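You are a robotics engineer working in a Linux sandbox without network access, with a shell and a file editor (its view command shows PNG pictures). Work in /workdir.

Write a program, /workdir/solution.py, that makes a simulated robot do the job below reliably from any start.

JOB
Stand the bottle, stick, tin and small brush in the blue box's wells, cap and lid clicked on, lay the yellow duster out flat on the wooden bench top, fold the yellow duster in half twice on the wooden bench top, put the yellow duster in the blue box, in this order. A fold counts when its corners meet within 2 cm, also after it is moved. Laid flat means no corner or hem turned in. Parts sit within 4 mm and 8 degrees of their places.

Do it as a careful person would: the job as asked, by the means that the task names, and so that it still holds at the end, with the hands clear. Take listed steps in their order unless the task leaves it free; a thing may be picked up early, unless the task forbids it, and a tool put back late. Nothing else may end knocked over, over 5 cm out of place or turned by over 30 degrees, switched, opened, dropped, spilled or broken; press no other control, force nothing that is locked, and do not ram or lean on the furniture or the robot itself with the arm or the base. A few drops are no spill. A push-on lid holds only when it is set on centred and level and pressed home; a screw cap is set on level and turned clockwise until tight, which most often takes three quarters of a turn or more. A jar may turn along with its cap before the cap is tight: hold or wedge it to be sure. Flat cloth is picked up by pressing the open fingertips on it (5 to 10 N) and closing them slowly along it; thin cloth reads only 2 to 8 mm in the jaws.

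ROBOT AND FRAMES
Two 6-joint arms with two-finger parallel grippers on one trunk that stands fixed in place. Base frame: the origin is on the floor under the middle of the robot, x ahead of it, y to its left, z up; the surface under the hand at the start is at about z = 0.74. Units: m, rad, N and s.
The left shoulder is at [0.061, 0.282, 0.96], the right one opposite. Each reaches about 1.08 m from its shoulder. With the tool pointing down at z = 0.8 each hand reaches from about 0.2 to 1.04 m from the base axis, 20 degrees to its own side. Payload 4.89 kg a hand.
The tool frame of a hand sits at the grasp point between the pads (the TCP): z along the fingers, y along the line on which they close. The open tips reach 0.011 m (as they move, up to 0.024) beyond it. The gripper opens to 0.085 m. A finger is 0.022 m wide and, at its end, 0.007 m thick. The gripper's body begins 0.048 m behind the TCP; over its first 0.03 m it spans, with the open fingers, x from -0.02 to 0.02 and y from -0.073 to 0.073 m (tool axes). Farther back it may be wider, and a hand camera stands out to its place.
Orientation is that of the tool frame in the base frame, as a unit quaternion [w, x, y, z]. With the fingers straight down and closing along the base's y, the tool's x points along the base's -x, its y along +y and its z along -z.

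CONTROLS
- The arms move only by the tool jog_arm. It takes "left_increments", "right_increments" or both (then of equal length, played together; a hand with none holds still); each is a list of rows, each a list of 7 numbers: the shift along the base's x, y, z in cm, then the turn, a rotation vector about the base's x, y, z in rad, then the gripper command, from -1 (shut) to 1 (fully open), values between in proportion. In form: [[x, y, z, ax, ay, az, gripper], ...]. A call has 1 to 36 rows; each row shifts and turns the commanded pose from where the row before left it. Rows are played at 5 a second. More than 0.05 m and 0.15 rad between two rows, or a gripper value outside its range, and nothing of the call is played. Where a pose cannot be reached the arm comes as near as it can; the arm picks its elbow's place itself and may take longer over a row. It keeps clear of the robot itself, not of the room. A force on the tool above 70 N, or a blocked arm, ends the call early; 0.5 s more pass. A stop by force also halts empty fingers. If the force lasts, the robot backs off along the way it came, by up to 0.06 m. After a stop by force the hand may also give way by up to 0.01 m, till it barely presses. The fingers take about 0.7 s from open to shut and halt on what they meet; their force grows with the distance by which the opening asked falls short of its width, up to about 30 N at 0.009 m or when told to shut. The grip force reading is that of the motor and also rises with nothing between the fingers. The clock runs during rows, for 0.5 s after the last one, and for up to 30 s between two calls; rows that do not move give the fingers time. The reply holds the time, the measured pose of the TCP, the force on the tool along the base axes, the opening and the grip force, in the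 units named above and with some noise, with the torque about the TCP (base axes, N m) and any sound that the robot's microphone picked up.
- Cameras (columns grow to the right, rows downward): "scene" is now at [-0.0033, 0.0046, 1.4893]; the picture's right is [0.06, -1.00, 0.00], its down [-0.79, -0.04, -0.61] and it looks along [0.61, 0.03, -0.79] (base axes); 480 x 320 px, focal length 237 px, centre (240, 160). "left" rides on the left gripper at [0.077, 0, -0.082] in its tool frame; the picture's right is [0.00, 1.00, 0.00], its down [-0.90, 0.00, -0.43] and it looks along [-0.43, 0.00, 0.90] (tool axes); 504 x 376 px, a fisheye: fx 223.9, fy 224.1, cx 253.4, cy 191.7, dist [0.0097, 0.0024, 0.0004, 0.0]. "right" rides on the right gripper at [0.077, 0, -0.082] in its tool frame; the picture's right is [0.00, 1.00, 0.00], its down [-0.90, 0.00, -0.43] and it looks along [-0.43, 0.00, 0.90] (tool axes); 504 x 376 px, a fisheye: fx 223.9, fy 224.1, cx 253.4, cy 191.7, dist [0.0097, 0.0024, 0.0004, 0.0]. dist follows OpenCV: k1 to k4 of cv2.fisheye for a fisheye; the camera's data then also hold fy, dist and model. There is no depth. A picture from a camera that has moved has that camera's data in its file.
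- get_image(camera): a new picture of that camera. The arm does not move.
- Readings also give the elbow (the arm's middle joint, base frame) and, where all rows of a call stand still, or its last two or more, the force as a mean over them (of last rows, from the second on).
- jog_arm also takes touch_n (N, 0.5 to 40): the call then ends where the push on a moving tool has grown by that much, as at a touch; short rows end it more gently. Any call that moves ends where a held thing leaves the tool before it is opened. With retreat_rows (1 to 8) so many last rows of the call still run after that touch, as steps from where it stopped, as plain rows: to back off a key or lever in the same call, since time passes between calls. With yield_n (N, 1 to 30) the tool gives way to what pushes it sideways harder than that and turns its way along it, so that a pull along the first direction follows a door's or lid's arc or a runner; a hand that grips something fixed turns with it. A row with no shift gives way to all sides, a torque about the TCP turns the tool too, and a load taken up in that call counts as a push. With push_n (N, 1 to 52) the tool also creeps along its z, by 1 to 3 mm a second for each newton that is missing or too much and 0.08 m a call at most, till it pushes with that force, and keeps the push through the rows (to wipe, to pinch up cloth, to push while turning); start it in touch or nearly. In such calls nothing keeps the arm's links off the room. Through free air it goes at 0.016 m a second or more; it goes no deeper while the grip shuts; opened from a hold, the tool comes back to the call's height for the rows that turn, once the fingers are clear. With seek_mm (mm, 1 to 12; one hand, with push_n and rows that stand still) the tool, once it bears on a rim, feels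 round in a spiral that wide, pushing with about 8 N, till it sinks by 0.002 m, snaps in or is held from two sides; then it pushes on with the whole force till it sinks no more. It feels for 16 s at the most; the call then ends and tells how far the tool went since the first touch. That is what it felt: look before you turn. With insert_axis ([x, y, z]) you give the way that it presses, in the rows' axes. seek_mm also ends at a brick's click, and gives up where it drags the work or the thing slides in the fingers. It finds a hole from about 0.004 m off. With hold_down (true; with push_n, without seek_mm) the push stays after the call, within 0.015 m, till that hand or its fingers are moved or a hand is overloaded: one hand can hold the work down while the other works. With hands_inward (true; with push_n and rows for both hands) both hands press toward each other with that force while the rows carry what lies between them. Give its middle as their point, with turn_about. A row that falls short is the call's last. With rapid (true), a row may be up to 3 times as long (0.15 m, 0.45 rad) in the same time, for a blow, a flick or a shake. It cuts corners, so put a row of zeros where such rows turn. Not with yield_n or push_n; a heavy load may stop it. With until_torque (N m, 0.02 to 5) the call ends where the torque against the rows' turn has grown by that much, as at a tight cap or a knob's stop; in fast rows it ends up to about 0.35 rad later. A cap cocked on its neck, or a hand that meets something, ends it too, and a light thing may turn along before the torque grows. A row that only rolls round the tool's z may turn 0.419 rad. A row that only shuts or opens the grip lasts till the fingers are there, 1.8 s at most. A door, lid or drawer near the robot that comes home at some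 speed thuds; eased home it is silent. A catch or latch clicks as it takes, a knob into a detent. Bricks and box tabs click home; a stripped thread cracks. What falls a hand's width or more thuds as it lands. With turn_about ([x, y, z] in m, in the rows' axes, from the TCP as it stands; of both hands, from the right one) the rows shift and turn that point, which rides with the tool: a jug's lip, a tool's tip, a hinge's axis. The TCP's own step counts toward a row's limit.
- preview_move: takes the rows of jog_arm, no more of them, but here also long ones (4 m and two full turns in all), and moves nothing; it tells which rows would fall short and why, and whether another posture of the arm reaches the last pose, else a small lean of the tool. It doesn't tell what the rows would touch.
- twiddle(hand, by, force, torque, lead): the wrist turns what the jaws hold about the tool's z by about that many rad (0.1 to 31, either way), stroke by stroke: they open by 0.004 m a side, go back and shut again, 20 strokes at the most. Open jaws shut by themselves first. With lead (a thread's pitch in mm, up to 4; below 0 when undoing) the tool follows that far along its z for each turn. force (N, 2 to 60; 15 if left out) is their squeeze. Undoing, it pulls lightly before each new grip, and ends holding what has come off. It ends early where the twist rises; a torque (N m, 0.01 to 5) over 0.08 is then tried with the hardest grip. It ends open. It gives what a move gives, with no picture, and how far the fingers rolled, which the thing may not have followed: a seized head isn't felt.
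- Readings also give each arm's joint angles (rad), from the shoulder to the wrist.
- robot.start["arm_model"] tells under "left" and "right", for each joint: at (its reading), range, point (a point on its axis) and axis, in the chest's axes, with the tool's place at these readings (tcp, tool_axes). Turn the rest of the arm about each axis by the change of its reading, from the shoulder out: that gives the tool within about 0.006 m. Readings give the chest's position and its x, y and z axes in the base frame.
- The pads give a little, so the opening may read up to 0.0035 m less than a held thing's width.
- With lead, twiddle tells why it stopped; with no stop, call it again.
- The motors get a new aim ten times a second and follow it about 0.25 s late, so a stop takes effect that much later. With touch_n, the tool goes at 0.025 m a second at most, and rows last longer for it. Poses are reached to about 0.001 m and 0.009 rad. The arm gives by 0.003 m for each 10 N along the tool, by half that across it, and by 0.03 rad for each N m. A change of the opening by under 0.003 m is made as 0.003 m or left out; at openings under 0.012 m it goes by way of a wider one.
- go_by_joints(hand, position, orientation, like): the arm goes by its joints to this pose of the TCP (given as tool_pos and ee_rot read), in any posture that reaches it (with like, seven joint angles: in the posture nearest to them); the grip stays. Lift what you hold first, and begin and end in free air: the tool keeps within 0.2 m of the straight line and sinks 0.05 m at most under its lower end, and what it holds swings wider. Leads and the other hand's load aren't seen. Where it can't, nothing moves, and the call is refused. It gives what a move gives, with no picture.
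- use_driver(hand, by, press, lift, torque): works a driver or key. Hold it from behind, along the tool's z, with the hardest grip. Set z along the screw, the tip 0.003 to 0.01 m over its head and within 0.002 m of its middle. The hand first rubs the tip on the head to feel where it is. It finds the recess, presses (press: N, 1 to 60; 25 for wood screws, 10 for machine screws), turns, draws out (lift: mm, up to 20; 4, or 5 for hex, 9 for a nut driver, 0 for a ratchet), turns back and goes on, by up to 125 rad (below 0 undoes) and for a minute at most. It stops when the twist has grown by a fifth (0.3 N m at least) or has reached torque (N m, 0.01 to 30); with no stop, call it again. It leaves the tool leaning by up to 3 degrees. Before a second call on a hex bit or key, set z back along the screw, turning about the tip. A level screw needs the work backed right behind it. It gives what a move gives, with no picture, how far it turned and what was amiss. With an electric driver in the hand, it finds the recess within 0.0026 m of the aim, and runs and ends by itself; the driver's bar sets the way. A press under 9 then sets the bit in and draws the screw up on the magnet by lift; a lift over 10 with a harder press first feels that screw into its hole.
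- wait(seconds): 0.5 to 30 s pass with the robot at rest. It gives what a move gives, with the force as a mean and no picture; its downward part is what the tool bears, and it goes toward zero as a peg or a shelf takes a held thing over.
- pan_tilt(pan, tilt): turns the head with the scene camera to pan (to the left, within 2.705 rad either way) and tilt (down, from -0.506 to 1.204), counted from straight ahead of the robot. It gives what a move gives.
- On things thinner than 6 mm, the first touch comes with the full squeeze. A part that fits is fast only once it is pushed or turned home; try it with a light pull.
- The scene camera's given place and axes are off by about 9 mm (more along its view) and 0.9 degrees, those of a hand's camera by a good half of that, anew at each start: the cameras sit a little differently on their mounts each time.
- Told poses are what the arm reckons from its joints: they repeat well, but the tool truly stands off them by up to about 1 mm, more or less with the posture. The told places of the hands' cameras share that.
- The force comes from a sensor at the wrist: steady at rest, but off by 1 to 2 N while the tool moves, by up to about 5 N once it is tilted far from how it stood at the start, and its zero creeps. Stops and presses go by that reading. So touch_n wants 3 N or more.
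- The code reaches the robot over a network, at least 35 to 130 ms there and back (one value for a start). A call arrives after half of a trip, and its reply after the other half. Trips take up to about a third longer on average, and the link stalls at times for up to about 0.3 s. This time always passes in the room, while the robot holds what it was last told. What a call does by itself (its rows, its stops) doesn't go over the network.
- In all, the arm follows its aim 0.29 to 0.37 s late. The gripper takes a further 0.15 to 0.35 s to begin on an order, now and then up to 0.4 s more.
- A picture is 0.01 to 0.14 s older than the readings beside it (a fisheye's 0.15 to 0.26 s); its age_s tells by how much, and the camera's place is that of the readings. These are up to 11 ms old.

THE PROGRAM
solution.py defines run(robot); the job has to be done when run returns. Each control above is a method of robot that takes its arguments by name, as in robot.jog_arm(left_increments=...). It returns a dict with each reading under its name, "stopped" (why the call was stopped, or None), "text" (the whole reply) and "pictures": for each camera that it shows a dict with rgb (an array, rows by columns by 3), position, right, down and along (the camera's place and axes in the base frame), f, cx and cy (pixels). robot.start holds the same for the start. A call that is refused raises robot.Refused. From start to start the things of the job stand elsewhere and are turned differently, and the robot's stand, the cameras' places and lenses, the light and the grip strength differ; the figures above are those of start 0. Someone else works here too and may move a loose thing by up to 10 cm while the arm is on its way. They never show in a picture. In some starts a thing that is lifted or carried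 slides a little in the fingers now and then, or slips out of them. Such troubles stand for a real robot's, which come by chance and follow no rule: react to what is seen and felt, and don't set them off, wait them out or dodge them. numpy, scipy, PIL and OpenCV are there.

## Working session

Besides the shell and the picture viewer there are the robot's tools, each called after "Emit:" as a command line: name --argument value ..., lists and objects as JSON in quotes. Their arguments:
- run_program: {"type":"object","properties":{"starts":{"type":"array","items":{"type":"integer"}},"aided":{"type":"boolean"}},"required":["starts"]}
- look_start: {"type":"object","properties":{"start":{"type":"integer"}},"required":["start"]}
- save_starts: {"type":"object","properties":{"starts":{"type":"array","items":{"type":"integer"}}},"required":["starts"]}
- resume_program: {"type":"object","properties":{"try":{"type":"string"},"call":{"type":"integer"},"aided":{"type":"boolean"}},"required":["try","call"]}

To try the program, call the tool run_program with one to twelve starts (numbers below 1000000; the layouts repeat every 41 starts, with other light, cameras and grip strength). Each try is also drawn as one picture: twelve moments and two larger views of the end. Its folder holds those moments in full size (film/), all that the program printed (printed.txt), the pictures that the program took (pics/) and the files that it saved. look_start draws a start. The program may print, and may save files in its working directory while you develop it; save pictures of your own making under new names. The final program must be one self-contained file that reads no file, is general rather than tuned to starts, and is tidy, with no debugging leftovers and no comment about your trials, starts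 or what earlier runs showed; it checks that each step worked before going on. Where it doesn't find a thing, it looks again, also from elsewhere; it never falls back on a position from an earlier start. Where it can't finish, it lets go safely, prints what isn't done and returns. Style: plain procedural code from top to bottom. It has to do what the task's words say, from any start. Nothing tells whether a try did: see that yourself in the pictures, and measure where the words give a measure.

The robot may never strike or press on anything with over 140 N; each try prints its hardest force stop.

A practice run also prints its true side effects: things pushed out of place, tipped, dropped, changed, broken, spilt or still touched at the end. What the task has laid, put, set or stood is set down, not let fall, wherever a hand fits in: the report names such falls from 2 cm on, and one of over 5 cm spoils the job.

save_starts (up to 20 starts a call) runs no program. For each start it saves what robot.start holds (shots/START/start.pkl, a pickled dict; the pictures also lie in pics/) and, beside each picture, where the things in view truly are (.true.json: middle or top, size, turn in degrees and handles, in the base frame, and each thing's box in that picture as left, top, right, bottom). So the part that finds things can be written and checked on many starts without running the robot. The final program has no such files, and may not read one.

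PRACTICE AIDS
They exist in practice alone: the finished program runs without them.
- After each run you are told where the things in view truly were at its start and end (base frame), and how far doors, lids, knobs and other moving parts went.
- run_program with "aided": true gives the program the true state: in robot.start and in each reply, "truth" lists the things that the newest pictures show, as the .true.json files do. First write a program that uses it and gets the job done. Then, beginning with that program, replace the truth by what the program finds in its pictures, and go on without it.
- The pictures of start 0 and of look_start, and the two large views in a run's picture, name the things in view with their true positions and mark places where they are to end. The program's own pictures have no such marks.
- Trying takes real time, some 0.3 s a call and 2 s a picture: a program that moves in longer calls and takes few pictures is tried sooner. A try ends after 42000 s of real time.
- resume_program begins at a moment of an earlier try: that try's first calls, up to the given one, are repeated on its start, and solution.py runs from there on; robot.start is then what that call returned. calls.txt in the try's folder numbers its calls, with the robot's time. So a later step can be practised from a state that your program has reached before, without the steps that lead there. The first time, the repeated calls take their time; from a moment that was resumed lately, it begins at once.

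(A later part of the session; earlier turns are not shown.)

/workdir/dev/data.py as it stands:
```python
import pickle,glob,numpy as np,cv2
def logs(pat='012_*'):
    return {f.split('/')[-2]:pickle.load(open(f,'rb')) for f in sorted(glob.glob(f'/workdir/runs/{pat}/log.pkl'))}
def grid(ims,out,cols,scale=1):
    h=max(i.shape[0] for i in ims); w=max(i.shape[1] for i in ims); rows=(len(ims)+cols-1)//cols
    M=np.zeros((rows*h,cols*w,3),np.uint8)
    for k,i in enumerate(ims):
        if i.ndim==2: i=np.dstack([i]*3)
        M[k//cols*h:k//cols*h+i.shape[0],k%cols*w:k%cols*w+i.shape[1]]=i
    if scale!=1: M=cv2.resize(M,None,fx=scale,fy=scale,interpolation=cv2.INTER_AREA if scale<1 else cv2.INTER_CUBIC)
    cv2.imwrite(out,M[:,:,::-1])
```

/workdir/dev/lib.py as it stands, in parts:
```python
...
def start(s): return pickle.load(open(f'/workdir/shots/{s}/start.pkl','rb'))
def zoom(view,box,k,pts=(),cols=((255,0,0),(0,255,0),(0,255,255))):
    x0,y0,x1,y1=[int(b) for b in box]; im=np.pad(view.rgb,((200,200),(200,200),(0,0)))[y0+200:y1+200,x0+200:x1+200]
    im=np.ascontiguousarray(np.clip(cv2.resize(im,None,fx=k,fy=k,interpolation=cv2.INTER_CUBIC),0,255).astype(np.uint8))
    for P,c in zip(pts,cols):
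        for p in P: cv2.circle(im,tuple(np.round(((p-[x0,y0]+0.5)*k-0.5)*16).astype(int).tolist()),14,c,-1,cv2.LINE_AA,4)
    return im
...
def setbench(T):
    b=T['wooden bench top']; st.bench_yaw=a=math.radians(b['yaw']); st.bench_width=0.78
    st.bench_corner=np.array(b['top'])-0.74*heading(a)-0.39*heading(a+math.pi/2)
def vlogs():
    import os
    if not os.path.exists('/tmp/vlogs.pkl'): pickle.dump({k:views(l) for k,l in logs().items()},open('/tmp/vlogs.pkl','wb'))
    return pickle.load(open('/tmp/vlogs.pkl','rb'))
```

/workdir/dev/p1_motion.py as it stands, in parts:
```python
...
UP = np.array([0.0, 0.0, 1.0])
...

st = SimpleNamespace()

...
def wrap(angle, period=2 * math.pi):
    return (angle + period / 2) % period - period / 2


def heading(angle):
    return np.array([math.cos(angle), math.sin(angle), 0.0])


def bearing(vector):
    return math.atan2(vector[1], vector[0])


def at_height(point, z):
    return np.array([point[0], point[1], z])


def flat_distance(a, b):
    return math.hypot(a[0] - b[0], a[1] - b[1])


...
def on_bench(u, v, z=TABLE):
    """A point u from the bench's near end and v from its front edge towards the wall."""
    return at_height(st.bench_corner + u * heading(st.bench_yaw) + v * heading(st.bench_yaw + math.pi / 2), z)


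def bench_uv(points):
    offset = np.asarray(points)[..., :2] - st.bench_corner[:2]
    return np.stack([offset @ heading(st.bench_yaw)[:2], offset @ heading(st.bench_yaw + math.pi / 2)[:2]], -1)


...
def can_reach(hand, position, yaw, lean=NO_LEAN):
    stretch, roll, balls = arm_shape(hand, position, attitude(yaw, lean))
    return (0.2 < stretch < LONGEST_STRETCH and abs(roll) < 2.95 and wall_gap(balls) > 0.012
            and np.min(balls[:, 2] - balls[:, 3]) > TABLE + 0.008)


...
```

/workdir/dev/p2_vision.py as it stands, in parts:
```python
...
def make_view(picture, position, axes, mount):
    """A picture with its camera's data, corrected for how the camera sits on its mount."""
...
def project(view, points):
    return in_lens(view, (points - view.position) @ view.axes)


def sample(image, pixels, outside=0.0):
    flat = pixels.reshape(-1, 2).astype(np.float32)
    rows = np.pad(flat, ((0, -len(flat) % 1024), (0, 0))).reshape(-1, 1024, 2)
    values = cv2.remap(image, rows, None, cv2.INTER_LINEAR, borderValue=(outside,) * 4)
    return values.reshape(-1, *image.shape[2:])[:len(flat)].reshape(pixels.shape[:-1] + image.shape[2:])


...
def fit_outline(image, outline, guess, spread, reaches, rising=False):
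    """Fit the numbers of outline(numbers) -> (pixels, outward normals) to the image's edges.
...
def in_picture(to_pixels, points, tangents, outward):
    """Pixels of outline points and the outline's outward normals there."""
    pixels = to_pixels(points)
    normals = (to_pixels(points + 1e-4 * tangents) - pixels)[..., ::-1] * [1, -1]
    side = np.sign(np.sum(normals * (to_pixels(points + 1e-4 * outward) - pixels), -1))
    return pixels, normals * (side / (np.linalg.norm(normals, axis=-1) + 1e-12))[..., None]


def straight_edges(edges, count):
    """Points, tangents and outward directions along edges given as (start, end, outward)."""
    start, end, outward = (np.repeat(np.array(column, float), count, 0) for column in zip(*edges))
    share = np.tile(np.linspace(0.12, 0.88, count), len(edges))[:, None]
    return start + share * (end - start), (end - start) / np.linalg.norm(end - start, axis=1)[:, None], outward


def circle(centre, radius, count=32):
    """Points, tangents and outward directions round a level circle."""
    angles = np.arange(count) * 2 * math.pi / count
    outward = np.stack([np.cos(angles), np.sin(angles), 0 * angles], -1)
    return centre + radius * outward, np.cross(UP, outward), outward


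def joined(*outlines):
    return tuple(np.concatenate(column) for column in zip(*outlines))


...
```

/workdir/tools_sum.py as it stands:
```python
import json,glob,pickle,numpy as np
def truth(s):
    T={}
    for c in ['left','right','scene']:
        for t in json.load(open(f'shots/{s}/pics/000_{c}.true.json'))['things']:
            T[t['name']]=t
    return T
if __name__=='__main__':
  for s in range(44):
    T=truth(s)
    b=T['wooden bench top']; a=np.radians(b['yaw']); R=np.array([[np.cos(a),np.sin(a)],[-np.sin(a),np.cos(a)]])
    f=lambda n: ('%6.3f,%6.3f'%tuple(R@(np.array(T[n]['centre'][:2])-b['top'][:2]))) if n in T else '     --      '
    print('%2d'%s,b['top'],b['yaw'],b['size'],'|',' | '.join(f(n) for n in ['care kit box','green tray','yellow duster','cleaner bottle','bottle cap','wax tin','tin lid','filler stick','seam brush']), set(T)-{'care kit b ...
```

View /tmp/m.png

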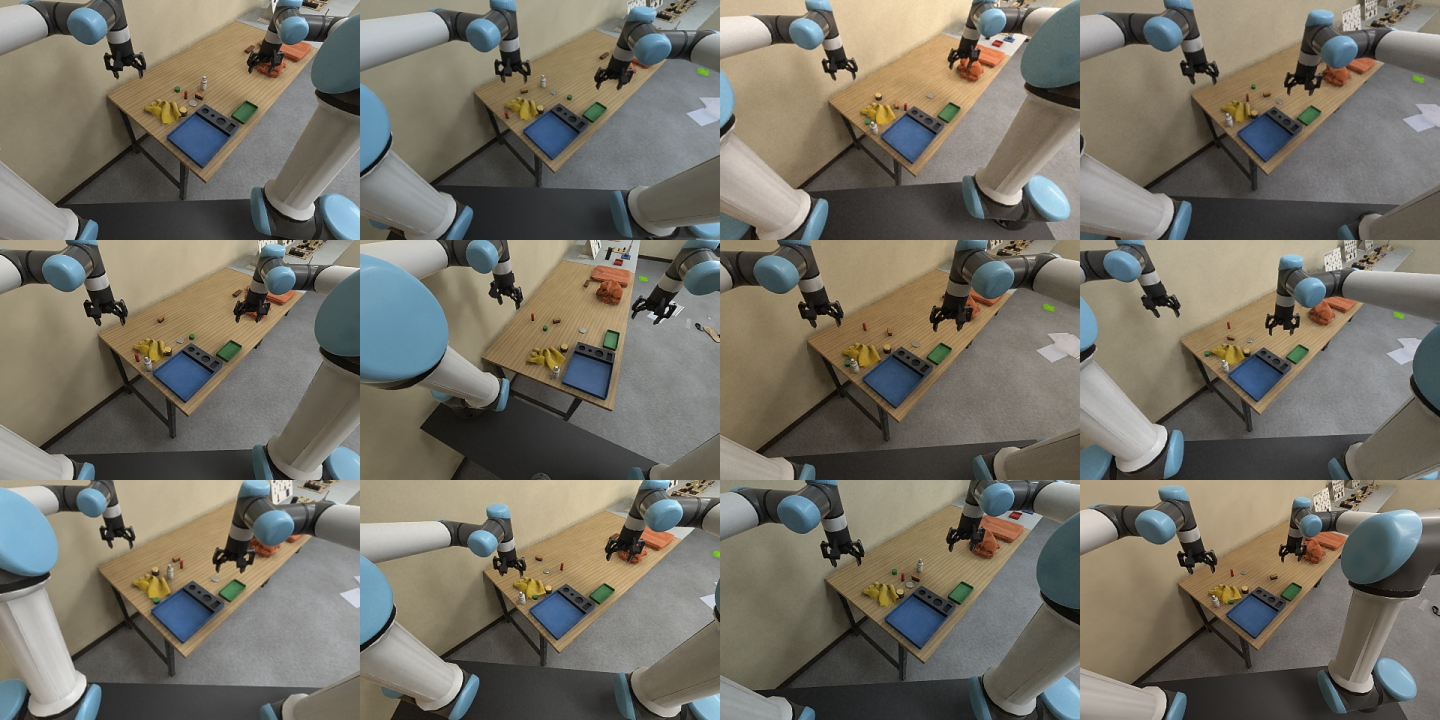

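```bash
cd /workdir/dev; rm -f /tmp/m.png; python3 - <<'E'
from lib import *
L=vlogs(); ims=[]
for k,n in [('012_start0','seam brush'),('012_start9','seam brush'),('012_start26','seam brush'),('012_start32','seam brush'),('012_start0','cleaner bottle'),('012_start9','cleaner bottle'),('012_start39','wax tin'),('012_start26','bottle cap')]:
    e=[e for e in L[k] if e['tag']==n][0]
    v=e['v']; p=project(v,np.array(e['truth'][n]['centre'])); r=45 if n!='cleaner bottle' else 60
    ims.append(zoom(v,(p[0]-r,p[1]-r,p[0]+r,p[1]+r),180/r))
grid(ims,'/tmp/m.png',4)
E
```

```text
(no output)
```

View /tmp/m.png

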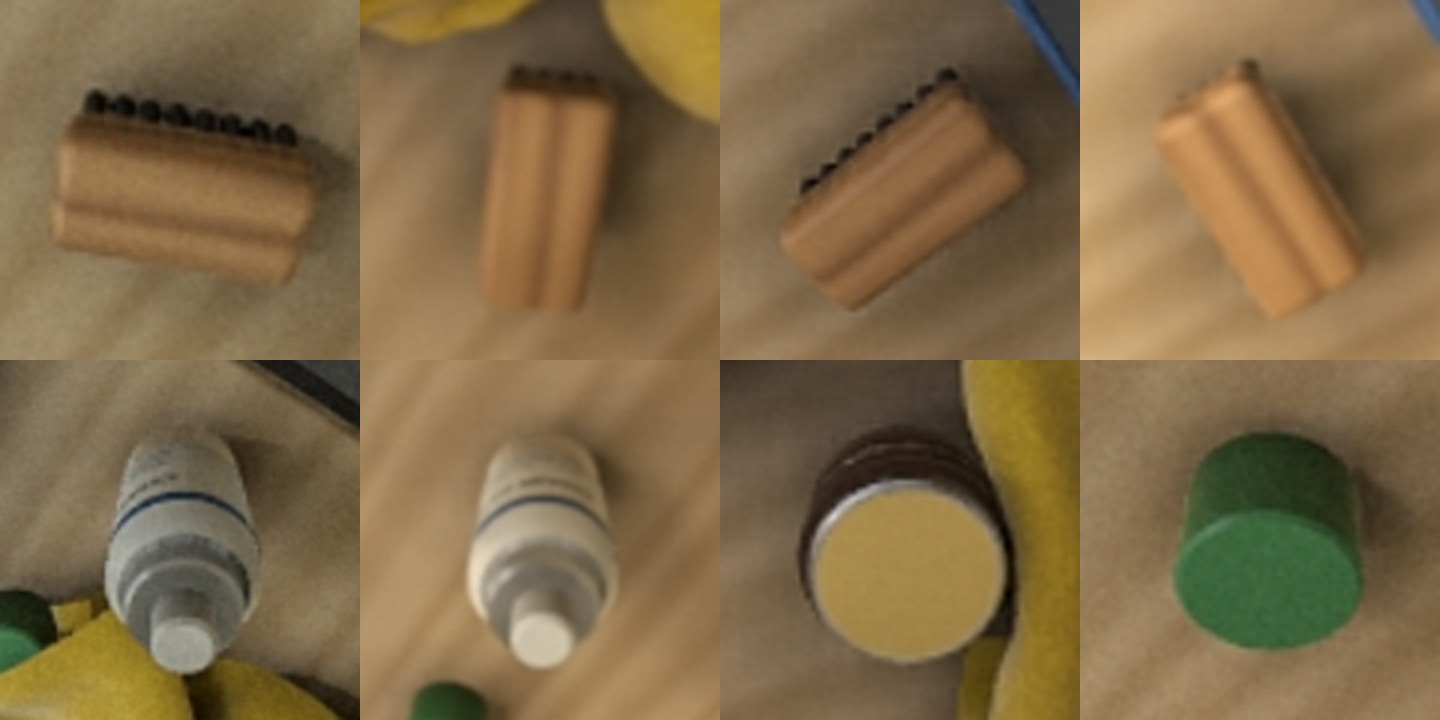

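```bash
cd /workdir/dev; python3 - <<'E'
s=open('p2_vision.py').read()
old=s[s.index('def circle('):s.index('def joined')]
new='''def rim(size, z=0.0, count=32):
    """Points, tangents and outward directions round a level circle (radius) or rectangle (half sides)."""
    if np.ndim(size):
        x, y = size
        return straight_edges([((s * x, -y, z), (s * x, y, z), (s, 0, 0)) for s in (-1, 1)]
                              + [((-x, s * y, z), (x, s * y, z), (0, s, 0)) for s in (-1, 1)], count // 4)
    outward = np.array([heading((k + 0.5) * 2 * math.pi / count) for k in range(count)])
    return size * outward + z * UP, np.cross(UP, outward), outward


'''
open('p2_vision.py','w').write(s.replace(old,new))
E
cat > p3_find.py <<'E'


# ---------------------------------------------------------------- finding things

def tints(rgb):
    """Per pixel, the logs of red over green, of green over blue and of the brightness."""
    light = np.log(rgb + 8)
    return np.stack([light[..., 0] - light[..., 1], light[..., 1] - light[..., 2], light.mean(-1)], -1)


def add_tints(view, wood_points):
    """Give the view its tints as they differ from the wood's; NaN where the gripper or lens rim hides the scene."""
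    tint = tints(cv2.GaussianBlur(view.rgb, (0, 0), 1.0))
    seen = sample(tint, project(view, wood_points), np.nan).reshape(-1, 3)
    wood = np.array([0.16, 0.29, np.percentile(tint[..., 2], 70)])
    for tolerance in (0.16, 0.1, 0.07):
        close = np.linalg.norm((seen - wood) * [1, 1, 0.15], axis=1) < tolerance
        if close.sum() > 30:
            wood = np.median(seen[close], 0)
    view.tint = (tint - wood).astype(np.float32)
    dark = cv2.connectedComponents(np.uint8(view.tint[..., 2] < -0.95))[1]
    border = np.unique(np.r_[dark[0], dark[-1], dark[:, 0], dark[:, -1]])
    view.tint[cv2.dilate(np.uint8(np.isin(dark, border[border > 0])), np.ones((5, 5))) > 0] = np.nan
    return view


def likeness(view, colour):
    return np.exp(-0.5 * np.sum(((view.tint - colour[0]) / colour[1]) ** 2, -1) ** 2).astype(np.float32)


def grid_points(centre, yaw, half_u, half_v, cell):
    u, v = np.meshgrid(np.arange(-half_u, half_u + 1e-6, cell), np.arange(-half_v, half_v + 1e-6, cell), indexing="ij")
    return centre + u[..., None] * heading(yaw) + v[..., None] * heading(yaw + math.pi / 2)


def placed(points, places, yaws):
    """The points of a thing, for each of its places and yaws."""
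    cos, sin = np.cos(yaws)[..., None], np.sin(yaws)[..., None]
    x, y, z = points.T
    return places[..., None, :] + np.stack([cos * x - sin * y, sin * x + cos * y, z + 0 * cos], -1)


def pattern_scores(views, pattern, places, yaw):
    """How well the views show a pattern of (colour, points, weight) at each place; with no yaw it faces each camera."""
    scores = 0.0
    for colour, points, weight in pattern:
        values = []
        for view in views:
            to_camera = view.position - places
            yaws = np.arctan2(to_camera[..., 1], to_camera[..., 0]) if yaw is None else np.array(yaw)
            values.append(sample(likeness(view, colour), project(view, placed(points, places, yaws)), np.nan))
        values = np.concatenate(values, -1)
        scores += weight * np.nansum(values, -1) / (np.isfinite(values).sum(-1) + 0.25 * len(points))
    return scores


def best_place(views, pattern, places, yaws):
    """The place and yaw at which the pattern fits best, and its score."""
    scores = np.array([pattern_scores(views, pattern, places, yaw) for yaw in yaws])
    turn, index = np.unravel_index(np.argmax(scores), scores.shape)
    return places[index], yaws[turn], float(scores[turn, index])


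def places_showing(views, colour, places, z):
    """Those of the places at which some view shows this colour at height z above them."""
    places = places.reshape(-1, 3)
    shown = np.any([sample(likeness(view, colour), project(view, places + z * UP)) > 0.3 for view in views], 0)
    return places[shown] if shown.any() else places[:1]


def silhouette(part, eye, count=32):
    """The outline of a part, in its own axes, as seen from the eye."""
    pieces = []
    for size, low, high in part.tiers:
        points, tangents, outward = rim(size, high, count)
        points[np.sum(outward * (eye - points), 1) > 0, 2] = low
        pieces.append((points, tangents, outward))
        if high > low and not np.ndim(size) and math.hypot(eye[0], eye[1]) > 1.5 * size:
            sides = [heading(bearing(eye) + s * math.acos(size / math.hypot(eye[0], eye[1]))) for s in (-1, 1)]
            pieces.append(straight_edges([(size * s + low * UP, size * s + high * UP, s) for s in sides], count // 6))
    return joined(*pieces)


def part_pattern(part):
    size, low, high = part.patch
    points, _, outward = silhouette(SimpleNamespace(tiers=[part.patch]), np.array([0.3, 0.0, 0.3]), 12)
    inside = points * [0.6, 0.6, 0.7] + 0.15 * (low + high) * UP
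    return [(part.colour, inside, 1.0), (part.colour, points + 0.008 * outward, -1.5)]


def box_pattern():
    floor = grid_points(np.array([-0.04, 0.0, 0.005]), 0.0, 0.08, 0.08, 0.04).reshape(-1, 3)
    foam = grid_points(np.array([WELL_LINE, 0.0, FOAM]), 0.0, 0.02, 0.1, 0.04).reshape(-1, 3)
    return [(BLUE, floor, 1.0), (BLUE, foam, -0.5), (GREY_FOAM, foam, 0.5),
            (BLUE, rim(np.add(BOX, 0.012), 0.02, 24)[0], -1.0), (WOOD, rim(np.subtract(BOX, 0.01), 0.02, 24)[0], -1.0)]


def bench_outline():
    """The near end and the long edges of the bench top, from its near front corner."""
    return straight_edges([((0, 0, 0), (0, BENCH_WIDTH, 0), (-1, 0, 0)), ((0, 0, 0), (0.8, 0, 0), (0, -1, 0)),
                           ((0, BENCH_WIDTH, 0), (0.8, BENCH_WIDTH, 0), (0, 1, 0))], 14)
E
cat > p0_head.py <<'E'
E
python3 - <<'E'
s=open('/workdir/dev/p1_motion.py').read()
i=s.index('st = SimpleNamespace()')
head=s[:i]
head=head.rstrip('\n')+'''

BENCH_WIDTH = 0.78
BOX = (0.155, 0.1175)
FOAM = 0.031
WELL_LINE = 0.113
WELL_FLOOR = 0.014

# A colour: how its tints (red/green, green/blue, brightness) differ from the wood's, and their tolerances.
WOOD = ((0.0, 0.0, 0.0), (0.07, 0.1, 0.6))
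BLUE = ((-0.45, -0.6, -0.2), (0.25, 0.25, 0.9))
GREY_FOAM = ((-0.18, -0.3, -0.65), (0.14, 0.17, 0.45))

# A part: its colour and the patch that has it, its tiers (radius or half sides, foot, top),
# how far below its top the fingertips hold it, and its well (offset along the row of wells, size).
PARTS = {
    "bottle": SimpleNamespace(
        colour=((-0.11, -0.2, 0.0), (0.1, 0.14, 0.55)), patch=(0.019, 0.0, 0.075), depth=0.045, well=(0.0805, 0.0203),
        tiers=[(0.019, 0.0, 0.068), (0.014, 0.088, 0.088), (0.0065, 0.1, 0.1)]),
    "stick": SimpleNamespace(
        colour=((0.7, -0.16, -0.5), (0.42, 0.25, 0.9)), patch=(0.0105, 0.006, 0.058), depth=0.022, well=(0.0294, 0.01126),
        tiers=[(0.0105, 0.0, 0.058), (0.0105, 0.058, 0.058)]),
    "tin": SimpleNamespace(
        colour=((0.0, 0.24, 0.18), (0.11, 0.17, 0.35)), patch=(0.02, 0.038, 0.038), depth=0.016, well=(-0.0256, 0.0253),
        tiers=[(0.024, 0.0, 0.029), (0.0212, 0.038, 0.038)]),
    "brush": SimpleNamespace(
        colour=((0.12, 0.08, -0.15), (0.07, 0.16, 0.5)), patch=((0.0275, 0.0135), 0.03, 0.03), depth=0.012,
        well=(-0.0856, (0.0289, 0.0149)), tiers=[((0.0275, 0.0135), 0.017, 0.032)]),
    "cap": SimpleNamespace(
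        colour=((-0.62, 0.16, -0.55), (0.33, 0.25, 0.8)), patch=(0.017, 0.0, 0.027), depth=0.016, on="bottle",
        tiers=[(0.017, 0.0, 0.027), (0.017, 0.027, 0.027)]),
    "lid": SimpleNamespace(
        colour=((-0.14, -0.24, 0.2), (0.1, 0.17, 0.5)), patch=(0.025, 0.011, 0.011), depth=0.008, on="tin",
        tiers=[(0.025, 0.011, 0.011)]),
}

'''
open('/workdir/dev/p0_head.py','w').write(head)
open('/workdir/dev/p1_motion.py','w').write(s[i:].replace('st.bench_width','BENCH_WIDTH'))
E
cat >> lib.py <<'E'
TN={'bottle':'cleaner bottle','stick':'filler stick','tin':'wax tin','brush':'seam brush','cap':'bottle cap','lid':'tin lid'}
def bench_pts(cell=0.02): return grid_points(on_bench(0.35,0.39),st.bench_yaw,0.345,0.38,cell)
E
cat > t1.py <<'E'
from lib import *
import time
L=vlogs()
for k,log in L.items():
    T=log[-1]['truth']; setbench(T)
    V=[add_tints(e['v'],bench_pts()) for e in log if e['tag']=='survey']
    out=[];t=time.time()
    for n,p in PARTS.items():
        P=places_showing(V,p.colour,bench_pts(0.004),p.patch[2]-0.004)
        yaws=np.arange(12)*math.pi/12 if n=='brush' else [None]
        c=np.array(T[TN[n]]['centre'])
        pl,y,s=best_place(V,part_pattern(p),P,yaws)
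        far=P[np.linalg.norm((P-c)[:,:2],axis=1)>0.04]
        s2=best_place(V,part_pattern(p),far,yaws)[2] if len(far) else 0
        out.append('%s %2.0fmm %.2f/%.2f n%d'%(n[:3],1000*flat_distance(pl,c),s,s2,len(P)))
    print(k[9:],' | '.join(out),'%.1fs'%(time.time()-t))
E
python3 t1.py
```

```text
0 bot 15mm 0.56/0.29 n11335 | sti  2mm 0.62/0.01 n79 | tin  2mm 0.79/0.28 n2273 | bru  1mm 0.74/0.15 n2229 | cap 457mm 0.24/0.24 n1048 | lid  3mm 0.87/0.52 n1798 3.3s
20 bot  6mm 0.57/0.55 n11321 | sti  1mm 0.76/0.01 n105 | tin 98mm 0.41/0.41 n490 | bru  2mm 0.75/0.14 n2379 | cap  2mm 0.53/0.33 n1079 | lid  5mm 0.90/0.66 n1797 3.2s
25 bot 14mm 0.37/0.18 n11423 | sti  3mm 0.74/0.03 n113 | tin  3mm 0.71/0.45 n732 | bru  1mm 0.82/0.14 n1745 | cap  5mm 0.86/0.24 n1137 | lid  4mm 0.76/0.50 n1707 3.1s
26 bot  6mm 0.58/0.22 n11217 | sti  2mm 0.62/0.00 n53 | tin  1mm 0.75/0.48 n822 | bru  6mm 0.61/0.15 n2130 | cap  3mm 0.88/0.25 n1164 | lid  5mm 0.77/0.68 n2018 3.1s
3 bot 130mm 0.55/0.55 n10688 | sti  2mm 0.68/0.00 n57 | tin  2mm 0.83/0.50 n2792 | bru  5mm 0.75/0.14 n1775 | cap  3mm 0.90/0.30 n1103 | lid  5mm 0.79/0.48 n1258 3.1s
32 bot  8mm 0.41/0.26 n11839 | sti  1mm 0.62/0.00 n68 | tin  5mm 0.83/0.44 n2077 | bru  5mm 0.68/0.17 n1321 | cap 418mm 0.25/0.25 n1016 | lid  3mm 0.78/0.56 n2962 3.1s
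39 bot  5mm 0.34/0.28 n11012 | sti  3mm 0.60/0.01 n83 | tin  2mm 0.66/0.47 n2793 | bru  1mm 0.85/0.10 n1913 | cap  2mm 0.79/0.30 n1131 | lid  3mm 0.80/0.35 n1600 3.3s
9 bot  6mm 0.58/0.24 n11358 | sti  3mm 0.58/0.01 n75 | tin  1mm 0.83/0.49 n2005 | bru  3mm 0.83/0.12 n2831 | cap  4mm 0.82/0.29 n1062 | lid  4mm 0.59/0.27 n2311 3.5s
```

```bash
cd /workdir/dev; rm -f /tmp/m.png; python3 - <<'E'
from lib import *
L=vlogs(); ims=[]
for k,i in [('012_start20',1),('012_start3',1),('012_start0',1)]:
    log=L[k]; T=log[-1]['truth']; setbench(T)
    v=[add_tints(e['v'],bench_pts()) for e in log if e['tag']=='survey'][i]
    ims.append(v.rgb[:300].astype(np.uint8))
    f=lambda *n: (255*np.nan_to_num(np.dstack([likeness(v,PARTS[x].colour) for x in n]),nan=0.2)).astype(np.uint8)[:300]
    ims+=[f('bottle','lid','lid'),f('tin','cap','brush')]
grid(ims,'/tmp/m.png',3)
E
```

```text
(no output)
```

View /tmp/m.png

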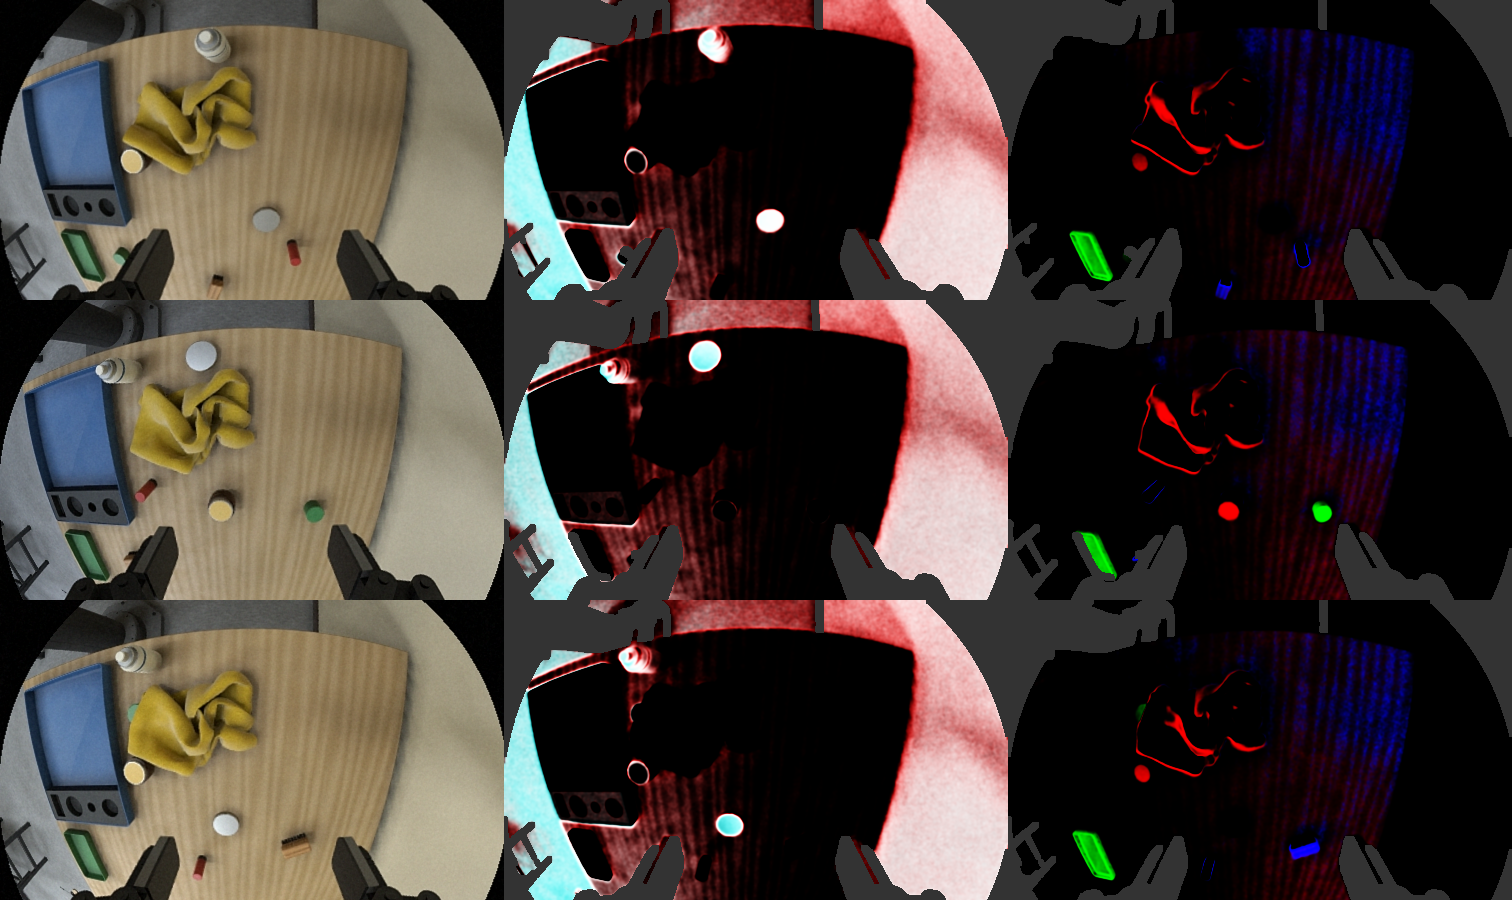

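```bash
cd /workdir/dev; python3 - <<'E'
s=open('p3_find.py').read()
s=s[:s.index('def bench_outline')]+'''def bench_outline():
    """The near end and the long edges of the bench top, from its near front corner."""
    return straight_edges([((0, 0, 0), (0, BENCH_WIDTH, 0), (-1, 0, 0)), ((0, 0, 0), (0.8, 0, 0), (0, -1, 0)),
                           ((0, BENCH_WIDTH, 0), (0.8, BENCH_WIDTH, 0), (0, 1, 0))], 14)


def fit_level(view, image, edges, place, yaw, spread, reaches, rising=False):
    """Fit the place and yaw of a thing that stands level; also returns how well it fits."""
    def outline(numbers):
        turn = Rotation.from_euler("z", numbers[2]).as_matrix()
        return in_picture(lambda points: project(view, at_height(numbers, place[2]) + points @ turn.T), *edges)

    numbers, quality = fit_outline(image, outline, [place[0], place[1], yaw], spread, reaches, rising)
    return at_height(numbers, place[2]), numbers[2], quality


def find_box(views, places):
    """The middle of the box and the yaw of its end with the wells; None if the views do not show it."""
    places = places_showing(views, BLUE, places, 0.005)
    place, yaw, score = best_place(views, box_pattern(), places, np.arange(36) * math.pi / 18)
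    near = grid_points(place, yaw, 0.02, 0.02, 0.004).reshape(-1, 3)
    place, yaw, score = best_place(views, box_pattern(), near, yaw + np.arange(-0.15, 0.16, 0.025))
    return (place, yaw) if score > 0.5 else None


def find_bench(view, box):
    """The bench top's near front corner and its yaw; the box stands on it, its wells away from that end."""
    points, _, outward = bench_outline()
    pattern = [(WOOD, points - 0.02 * outward, 1.0), (WOOD, points + 0.02 * outward, -1.0)]
    places = grid_points(box[0] + placed(np.array([[-0.35, -0.39, 0.0]]), np.zeros(3), np.array(box[1]))[0],
                         box[1], 0.25, 0.3, 0.0125).reshape(-1, 3)
    corner, yaw, score = best_place([view], pattern, places, box[1] + np.arange(-0.2, 0.21, 0.025))
    return fit_level(view, np.log(view.rgb + 8), bench_outline(), corner, yaw, [0.02, 0.02, 0.03], (5, 3, 2))[:2], score
'''
open('p3_find.py','w').write(s)
E
cat > t2.py <<'E'
from lib import *
import time,os
os.chdir('/workdir'); sys.path.insert(0,'/workdir')
from tools_sum import truth
R=[]
for s in range(44):
    p=start(s)['pictures']['scene']; T=truth(s); t=time.time()
    v=make_view(p,np.array(p['position']),np.array([p['right'],p['down'],p['along']]).T,np.zeros(6))
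    ahead=grid_points(np.array([0.7,0,TABLE]),0,0.45,0.5,0.015)
    add_tints(v,ahead)
    b=find_box([v],ahead)
    if b is None: print(s,'none'); continue
    add_tints(v,grid_points(b[0],b[1],0.3,0.3,0.01))
    (c,y),sc=find_bench(v,b)
    setbench(T)
    R.append(np.r_[s,1000*(b[0]-T['care kit box']['centre'])[:2],np.degrees(wrap(b[1]-st.bench_yaw)),1000*bench_uv(c),np.degrees(wrap(y-st.bench_yaw)),sc,time.time()-t])
R=np.array(R); print(R.min(0),R.max(0),R.mean(0),R.std(0),sep='\n')
E
python3 t2.py
```

```text
[  0.   -23.36 -18.56  -3.57 -36.59 -25.47  -1.02   0.46   2.35]
[43.   32.94 22.73  2.14  6.01 25.18  1.13  0.77  3.38]
[ 21.5    3.77  -0.47  -0.66 -11.38  -8.    -0.02   0.65   2.97]
[12.7  11.13  8.61  1.06  9.05 10.58  0.54  0.1   0.34]
```

```bash
cd /workdir/dev; cat > t3.py <<'E'
from lib import *
import os
os.chdir('/workdir'); sys.path.insert(0,'/workdir')
from tools_sum import truth
for s in range(44):
    T=truth(s); setbench(T); out=[]
    for n,p in PARTS.items():
        if TN[n] not in T: continue
        c=np.array(T[TN[n]]['centre']); z=TABLE+p.tiers[-1][2]-p.depth+0.02
        best=(9,)
        for h in HANDS:
            yaws=np.arange(0,6.28,0.131) if n!='brush' else np.radians(T[TN[n]]['yaw'])+np.arange(4)*math.pi/2
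            for l in sorted(np.arange(-1.2,1.21,0.1),key=abs):
                ok=[y for y in yaws if all(can_reach(h,at_height(c,zz),y,l*heading(y)[:2]) for zz in (z,z+0.06))]
                if ok: best=min(best,(round(abs(l),1),h[0],round(l,1),len(ok))); break
        if best[0]>0: out.append((n,)+tuple(str(b) for b in best[1:]))
    W=on_bench(.288,.155,.85)
    if out or not all(can_reach(h,W,st.bench_yaw+1.57) for h in HANDS): print(s,out,[can_reach(h,W,st.bench_yaw+1.57) for h in HANDS])
E
python3 t3.py
```

```text
0 [('brush', 'l', '0.2', '1')] [np.True_, np.True_]
2 [('lid', 'l', '-0.2', '12')] [np.True_, np.True_]
3 [('cap', 'l', '-0.2', '7')] [np.True_, np.True_]
5 [('bottle', 'l', '-0.1', '12')] [np.True_, np.True_]
7 [('stick', 'r', '-0.1', '6')] [np.True_, np.True_]
9 [('bottle', 'l', '-0.1', '19'), ('cap', 'l', '-0.5', '3')] [np.True_, np.True_]
10 [('brush', 'l', '0.6', '1')] [np.True_, np.True_]
11 [('stick', 'l', '-0.2', '10'), ('brush', 'l', '0.2', '1')] [np.True_, np.True_]
12 [('stick', 'l', '-0.1', '13')] [np.True_, np.True_]
14 [('lid', 'r', '-0.2', '8')] [np.True_, np.True_]
15 [('stick', 'l', '-0.2', '12'), ('brush', 'l', '0.1', '1')] [np.True_, np.True_]
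16 [('tin', 'l', '-0.1', '11'), ('brush', 'l', '-0.1', '1')] [np.True_, np.True_]
17 [('cap', 'l', '-0.2', '9')] [np.True_, np.True_]
18 [('stick', 'r', '-0.1', '8'), ('brush', 'l', '-0.1', '2')] [np.True_, np.True_]
19 [('stick', 'l', '-0.3', '4')] [np.True_, np.True_]
20 [('stick', 'l', '0.4', '1'), ('brush', 'r', '-0.2', '1'), ('lid', 'l', '-0.1', '12')] [np.True_, np.True_]
21 [('brush', 'l', '-0.2', '1')] [np.True_, np.True_]
22 [('brush', 'l', '-0.5', '1')] [np.True_, np.True_]
23 [('tin', 'l', '-0.2', '12')] [np.True_, np.True_]
25 [('stick', 'l', '-0.2', '7')] [np.True_, np.True_]
26 [('cap', 'l', '0.6', '1')] [np.True_, np.True_]
27 [('brush', 'r', '-0.1', '2')] [np.True_, np.True_]
28 [('brush', 'l', '-0.1', '2')] [np.True_, np.True_]
30 [('tin', 'r', '-0.1', '11')] [np.True_, np.True_]
32 [('tin', 'l', '-0.2', '10')] [np.True_, np.True_]
33 [('stick', 'l', '-0.4', '5'), ('brush', 'l', '0.3', '1')] [np.True_, np.True_]
34 [('stick', 'l', '-0.2', '8')] [np.True_, np.True_]
35 [('brush', 'l', '-0.3', '1')] [np.True_, np.True_]
36 [('tin', 'l', '-0.1', '7')] [np.True_, np.True_]
37 [('stick', 'l', '-0.1', '19'), ('brush', 'l', '-0.3', '1')] [np.True_, np.True_]
38 [('tin', 'l', '-0.2', '14')] [np.True_, np.True_]
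39 [('brush', 'r', '-0.4', '1')] [np.True_, np.True_]
41 [('brush', 'l', '0.2', '1')] [np.True_, np.True_]
43 [('lid', 'l', '-0.2', '12')] [np.True_, np.True_]
```

```bash
cd /workdir/dev; sed -n '/^def nip/,$p' base.py; cat c21.py c22.py c25.py c26.py
```

```text
def nip(h,c,yaw,w,force=7,dw=0.005,drift=0.0,R=None):
    """c centre of the open jaws; drift: fraction of the half closure that the hand moves along dirb(yaw+90)"""
    g=gcmd(w); R=dn(yaw) if R is None else R
    move(h,np.r_[c[:2],0.80],R,g); move(h,np.r_[c[:2],0.74+tip(w)+0.010],R,g)
    jog({h:[[0,0,-0.4,0,0,0,g]]*5},touch_n=4)
    n=max(1,round((w-0.014)/dw)); ws=list(np.linspace(w,0.014,n+1))+[0.0]; d=100*drift*dirb(yaw+math.pi/2)/2
    rows=[[0,0,0,0,0,0,g]]*3+[[*(d*(a-b)),0,0,0,gcmd(b)] for a,b in zip(ws,ws[1:])]+[[0,0,0,0,0,0,-1]]*4
    jog({h:rows},push_n=force); return S.last[h+'_opening'],S.last[h+'_finger_force']
def unnip(h,yaw,w,force=4,drift=0.0):
    ws=[0.0]+list(np.linspace(0.014,w,max(2,round((w-0.014)/0.006)+1))); d=-100*drift*dirb(yaw+math.pi/2)/2
    jog({h:[[0,0,0,0,0,0,-1]]*2+[[*(d*(b-a)),0,0,0,gcmd(b)] for a,b in zip(ws,ws[1:])]+[[0,0,0,0,0,0,gcmd(w)]]*2},push_n=force)
def cs(tag=''):
    d=S.truth['yellow duster']; print(tag,' | '.join('%.0f %.0f %.0f'%tuple(1000*(Bi(c)-[0,0,0.74])) for c in d['own_corners']),'open',d['lies_open'])
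def slide(h,p,d,yaw=0,w=0.05,F=4):
    g=gcmd(w)
    move(h,np.r_[p[:2],0.80],dn(yaw),g); move(h,np.r_[p[:2],0.74+tip(w)+0.014])
    jog({h:[[0,0,-0.4,0,0,0,g]]*6},touch_n=4)
    n=max(2,math.ceil(np.linalg.norm(d)/0.007)); d=100*np.array(d)/n
    jog({h:[[0,0,0,0,0,0,g]]*2+[[d[0],d[1],0,0,0,0,g]]*n},push_n=F); move(h,pos(h)+[0,0,0.05])
def clampR(yaw,d,l): return att(yaw+d,d,l)
def shut(hs): return jog({h:[[0,0,0.02,0,0,0,gcmd(0.035)],[0,0,-0.02,0,0,0,gcmd(0.016)],[0,0,0,0,0,0,-1]] for h in hs})
def lookL(tag='',u=-0.54,v=0.09):
    path2([{'left':(pos('left')+[0,0,0.06],None)},{'left':(B(u,v,0.96),dn(0))}],0.045); grip2(['left'],1,1); pic('left'); cs(tag)
def drag(h,p,yaw,d,turn=0.0,w=0.085,F=4,step=0.012):
    g=gcmd(w); S.grip[h]=g
    path2([{h:(B(*p,0.82),dn(yaw))},{h:(B(*p,0.74+tip(w)+0.02),dn(yaw))}],0.04)
    jog({h:[[0,0,-0.4,0,0,0,g]]*7},touch_n=3)
    n=max(2,math.ceil(np.linalg.norm(d)/step),math.ceil(abs(turn)/0.08)); d=100*(d[0]*S.u+d[1]*S.v)/n
    jog({h:[[0,0,0,0,0,0,g]]*2+[[d[0],d[1],0,0,0,turn/n,g]]*n+[[0,0,0,0,0,0,g]]},push_n=F)
def prev(T):
    rows={h:[[*map(float,100*(t[0]-pos(h))),*map(float,(t[1]*rot(h).inv()).as_rotvec()),S.grip[h]]] for h,t in T.items()}
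    t=S.robot.preview_move(**{h+'_increments':v for h,v in rows.items()})['text']
    return 'fall short' not in t,t
def low(u,v,z,R,w):
    """TCP pose that puts the lower finger's inner tip edge at (u,v,z)"""
    M=R.as_matrix(); y=M[:,1]*np.sign(M[2,1])
    return (B(u,v,z)+w/2*y-(tip(w)-0.0008)*M[:,2],R)
def scoop(V,R0,E=-0.748,w=0.07):
    for h in V: S.grip[h]=gcmd(w)
    P=lambda du,z:{h:low(E+du,V[h],z,R0[h],w) for h in V}
    path2([P(-0.05,0.76),P(-0.05,0.70)],0.04)
    path2([P(-0.002,0.70),P(-0.002,0.712),P(-0.007,0.722),P(-0.014,0.734),P(-0.003,0.738)],0.012,hold=1)
    for h in V: pic(h)
    rows={h:[] for h in V}
    for h in V:
        p=pos(h)
        for b in (0.056,0.042,0.028,0.014,0.0):
            q=low(E-0.003,V[h],0.740,R0[h],b)[0]; rows[h]+=[[0,0,0.01,0,0,0,gcmd(b)],[*(100*(q-p)-[0,0,0.01]),0,0,0,gcmd(b)]]; p=q
        rows[h]+=[[0,0,0,0,0,0,-1]]
    jog(rows)
    for h in V: pic(h); sh(h)

def run(robot):
    init(robot); pic('scene'); bench(); cs('start')
    L,R='left','right'; Y={L:-1.571,R:1.571}; l=0.9
    na=pick(-1,1); nb=pick(-1,-1); V={L:na[1]-0.045,R:nb[1]+0.045}; W=V[L]-V[R]; U=-0.751
    S.grip={L:gcmd(0.06),R:gcmd(0.06)}
    R0={h:clampR(Y[h],0,l) for h in V}
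    path2([{h:tp(B(-0.74,V[h],0.90),att(Y[h]*0.8,0,0.4)) for h in V},{h:tp(B(-0.77,V[h],0.79),R0[h]) for h in V}],0.04)
    path2([{h:tp(B(-0.775,V[h],0.745),R0[h]) for h in V},{h:tp(B(U,V[h],0.738),R0[h]) for h in V}],0.02,hold=1); pic(L); pic(R)
    jog({h:[[0,0,0.1,0,0,0,gcmd(w)] for w in (0.045,0.03,0.016)]+[[0,0,0,0,0,0,-1]] for h in V}); pic(L); sh(L); sh(R); cs('clamped')
    dep={L:np.linalg.norm((pick(-1,1)-tipb(L))[[0,2]]),R:np.linalg.norm((pick(-1,-1)-tipb(R))[[0,2]])}; print(dep)
    dep={L:U-na[0],R:U-nb[0]}; print(dep)
    def P(T,z,a): return {h:tp(B(*T[h],z),Rot.from_rotvec(a*S.v)*R0[h]) for h in V}
    s={h:np.array([U,V[h]]) for h in V}
    fa=pick(1,1); fb=pick(1,-1); m=(fa[1]+fb[1])/2
    g={L:np.array([fa[0]-dep[L]-0.008,m+W/2]),R:np.array([fb[0]-dep[R]-0.012,m-W/2])}
    mix=lambda k:{h:s[h]+k*(g[h]-s[h]) for h in V}
    path2([P(mix(0.05),0.78,0.4),P(mix(0.2),0.82,0.6),P(mix(0.5),0.84,0.9)],0.02,hold=1); pic(L); cs('mid')
    path2([P(mix(0.8),0.805,0.9),P(mix(0.95),0.77,0.9),P(mix(1),0.751,0.9)],0.02,hold=1); pic(L); cs('end'); print(tipb(L),tipb(R))
    spread({L:S.u,R:S.u},0.05,3); pic(L); cs('open')
    look('fold1')

def run(robot):
    init(robot); pic('scene'); bench(); cs('start')
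    L,R='left','right'
    drag(L,(-0.545,0.10),0,(0,0),1.571); pic(L); lookL('turned')
    C=cb(); near=C[np.argsort(C[:,0])[:2]]; far=C[np.argsort(C[:,0])[2:]]
    un=near[:,0].min()
    drag(L,(-0.545,0.10),-1.571,(-0.768-un,0)); lookL('shifted')

def run(robot):
    init(robot); pic('scene'); bench(); cs('start')
    L,R='left','right'; Y={L:-1.571,R:1.571}; V={L:0.155,R:0.055}; U=-0.751
    S.grip={L:gcmd(0.07),R:gcmd(0.07)}
    l={L:1.3,R:1.1}; d={L:0,R:0.25}; R0={h:clampR(Y[h],d[h],l[h]) for h in V}
    path2([{L:tp(B(-0.74,0.2,0.90),att(-1.2,0,0.4)),R:tp(B(-0.74,-0.02,0.90),att(1.4,0.3,0.4))}],0.04)
    scoop(V,R0); cs('clamped')
    R1={L:att(Y[L],0,0),R:att(Y[R],1.571,0.3)}
    from scipy.spatial.transform import Slerp
    SL={h:Slerp([0,1],Rot.concatenate([R0[h],R1[h]])) for h in V}
    def P(k,z,a): return {h:tp(B(U+k*(-0.468-0.03-U),V[h]-0.015*k,z),SL[h](a)) for h in V}
    path2([P(0.05,0.775,0.35),P(0.2,0.81,0.7),P(0.5,0.825,1)],0.02,hold=1); pic(L); cs('mid')
    path2([P(0.8,0.80,1),P(0.95,0.77,1),P(1,0.755,1)],0.02,hold=1); pic(L); cs('end'); print(tipb(L))
    grip2([L,R],gcmd(0.06),1); pic(L); cs('open')
    look('fold2')

def run(robot):
    init(robot); pic('scene'); bench(); cs('start')
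    L='left'; Y=-1.571; V=0.105; us=-0.622; w=0.055; bite=0.022
    move('right',np.array([0.42,-0.5,1.02]),down(0))
    S.grip[L]=g=gcmd(w); c=us+bite-w/2
    path2([{L:(B(c,V,0.84),dn(Y))},{L:(B(c,V,0.74+tip(w)+0.02),dn(Y))}],0.04); pic(L)
    jog({L:[[0,0,-0.4,0,0,0,g]]*7},touch_n=4); sh(L)
    ws=list(np.linspace(w,0.014,6))+[0.0]
    jog({L:[[0,0,0,0,0,0,g]]*3+[[*(50*(a-b)*S.u),0,0,0,gcmd(b)] for a,b in zip(ws,ws[1:])]+[[0,0,0,0,0,0,-1]]*3},push_n=6); sh(L); pic(L); cs('pinched')
    T=lambda u,v,z,l=0:{L:tp(B(u,v,z),att(Y,0,l))}
    path2([T(-0.59,V,0.79),T(-0.56,V,0.86),T(-0.56,V,0.92)],0.02,hold=1); pic(L); cs('hang')
    path2([T(-0.56,-0.235,0.92)],0.025,hold=2); pic(L); cs('over')
    path2([T(-0.53,-0.235,0.90),T(-0.535,-0.235,0.87),T(-0.58,-0.235,0.84,0.1),T(-0.63,-0.235,0.80,0.2),T(-0.66,-0.235,0.758,0.3)],0.015,hold=1); pic(L); cs('down')
    grip2([L],gcmd(0.045),1); pic(L); cs('open')
    lookL('box',-0.56,-0.235)
```

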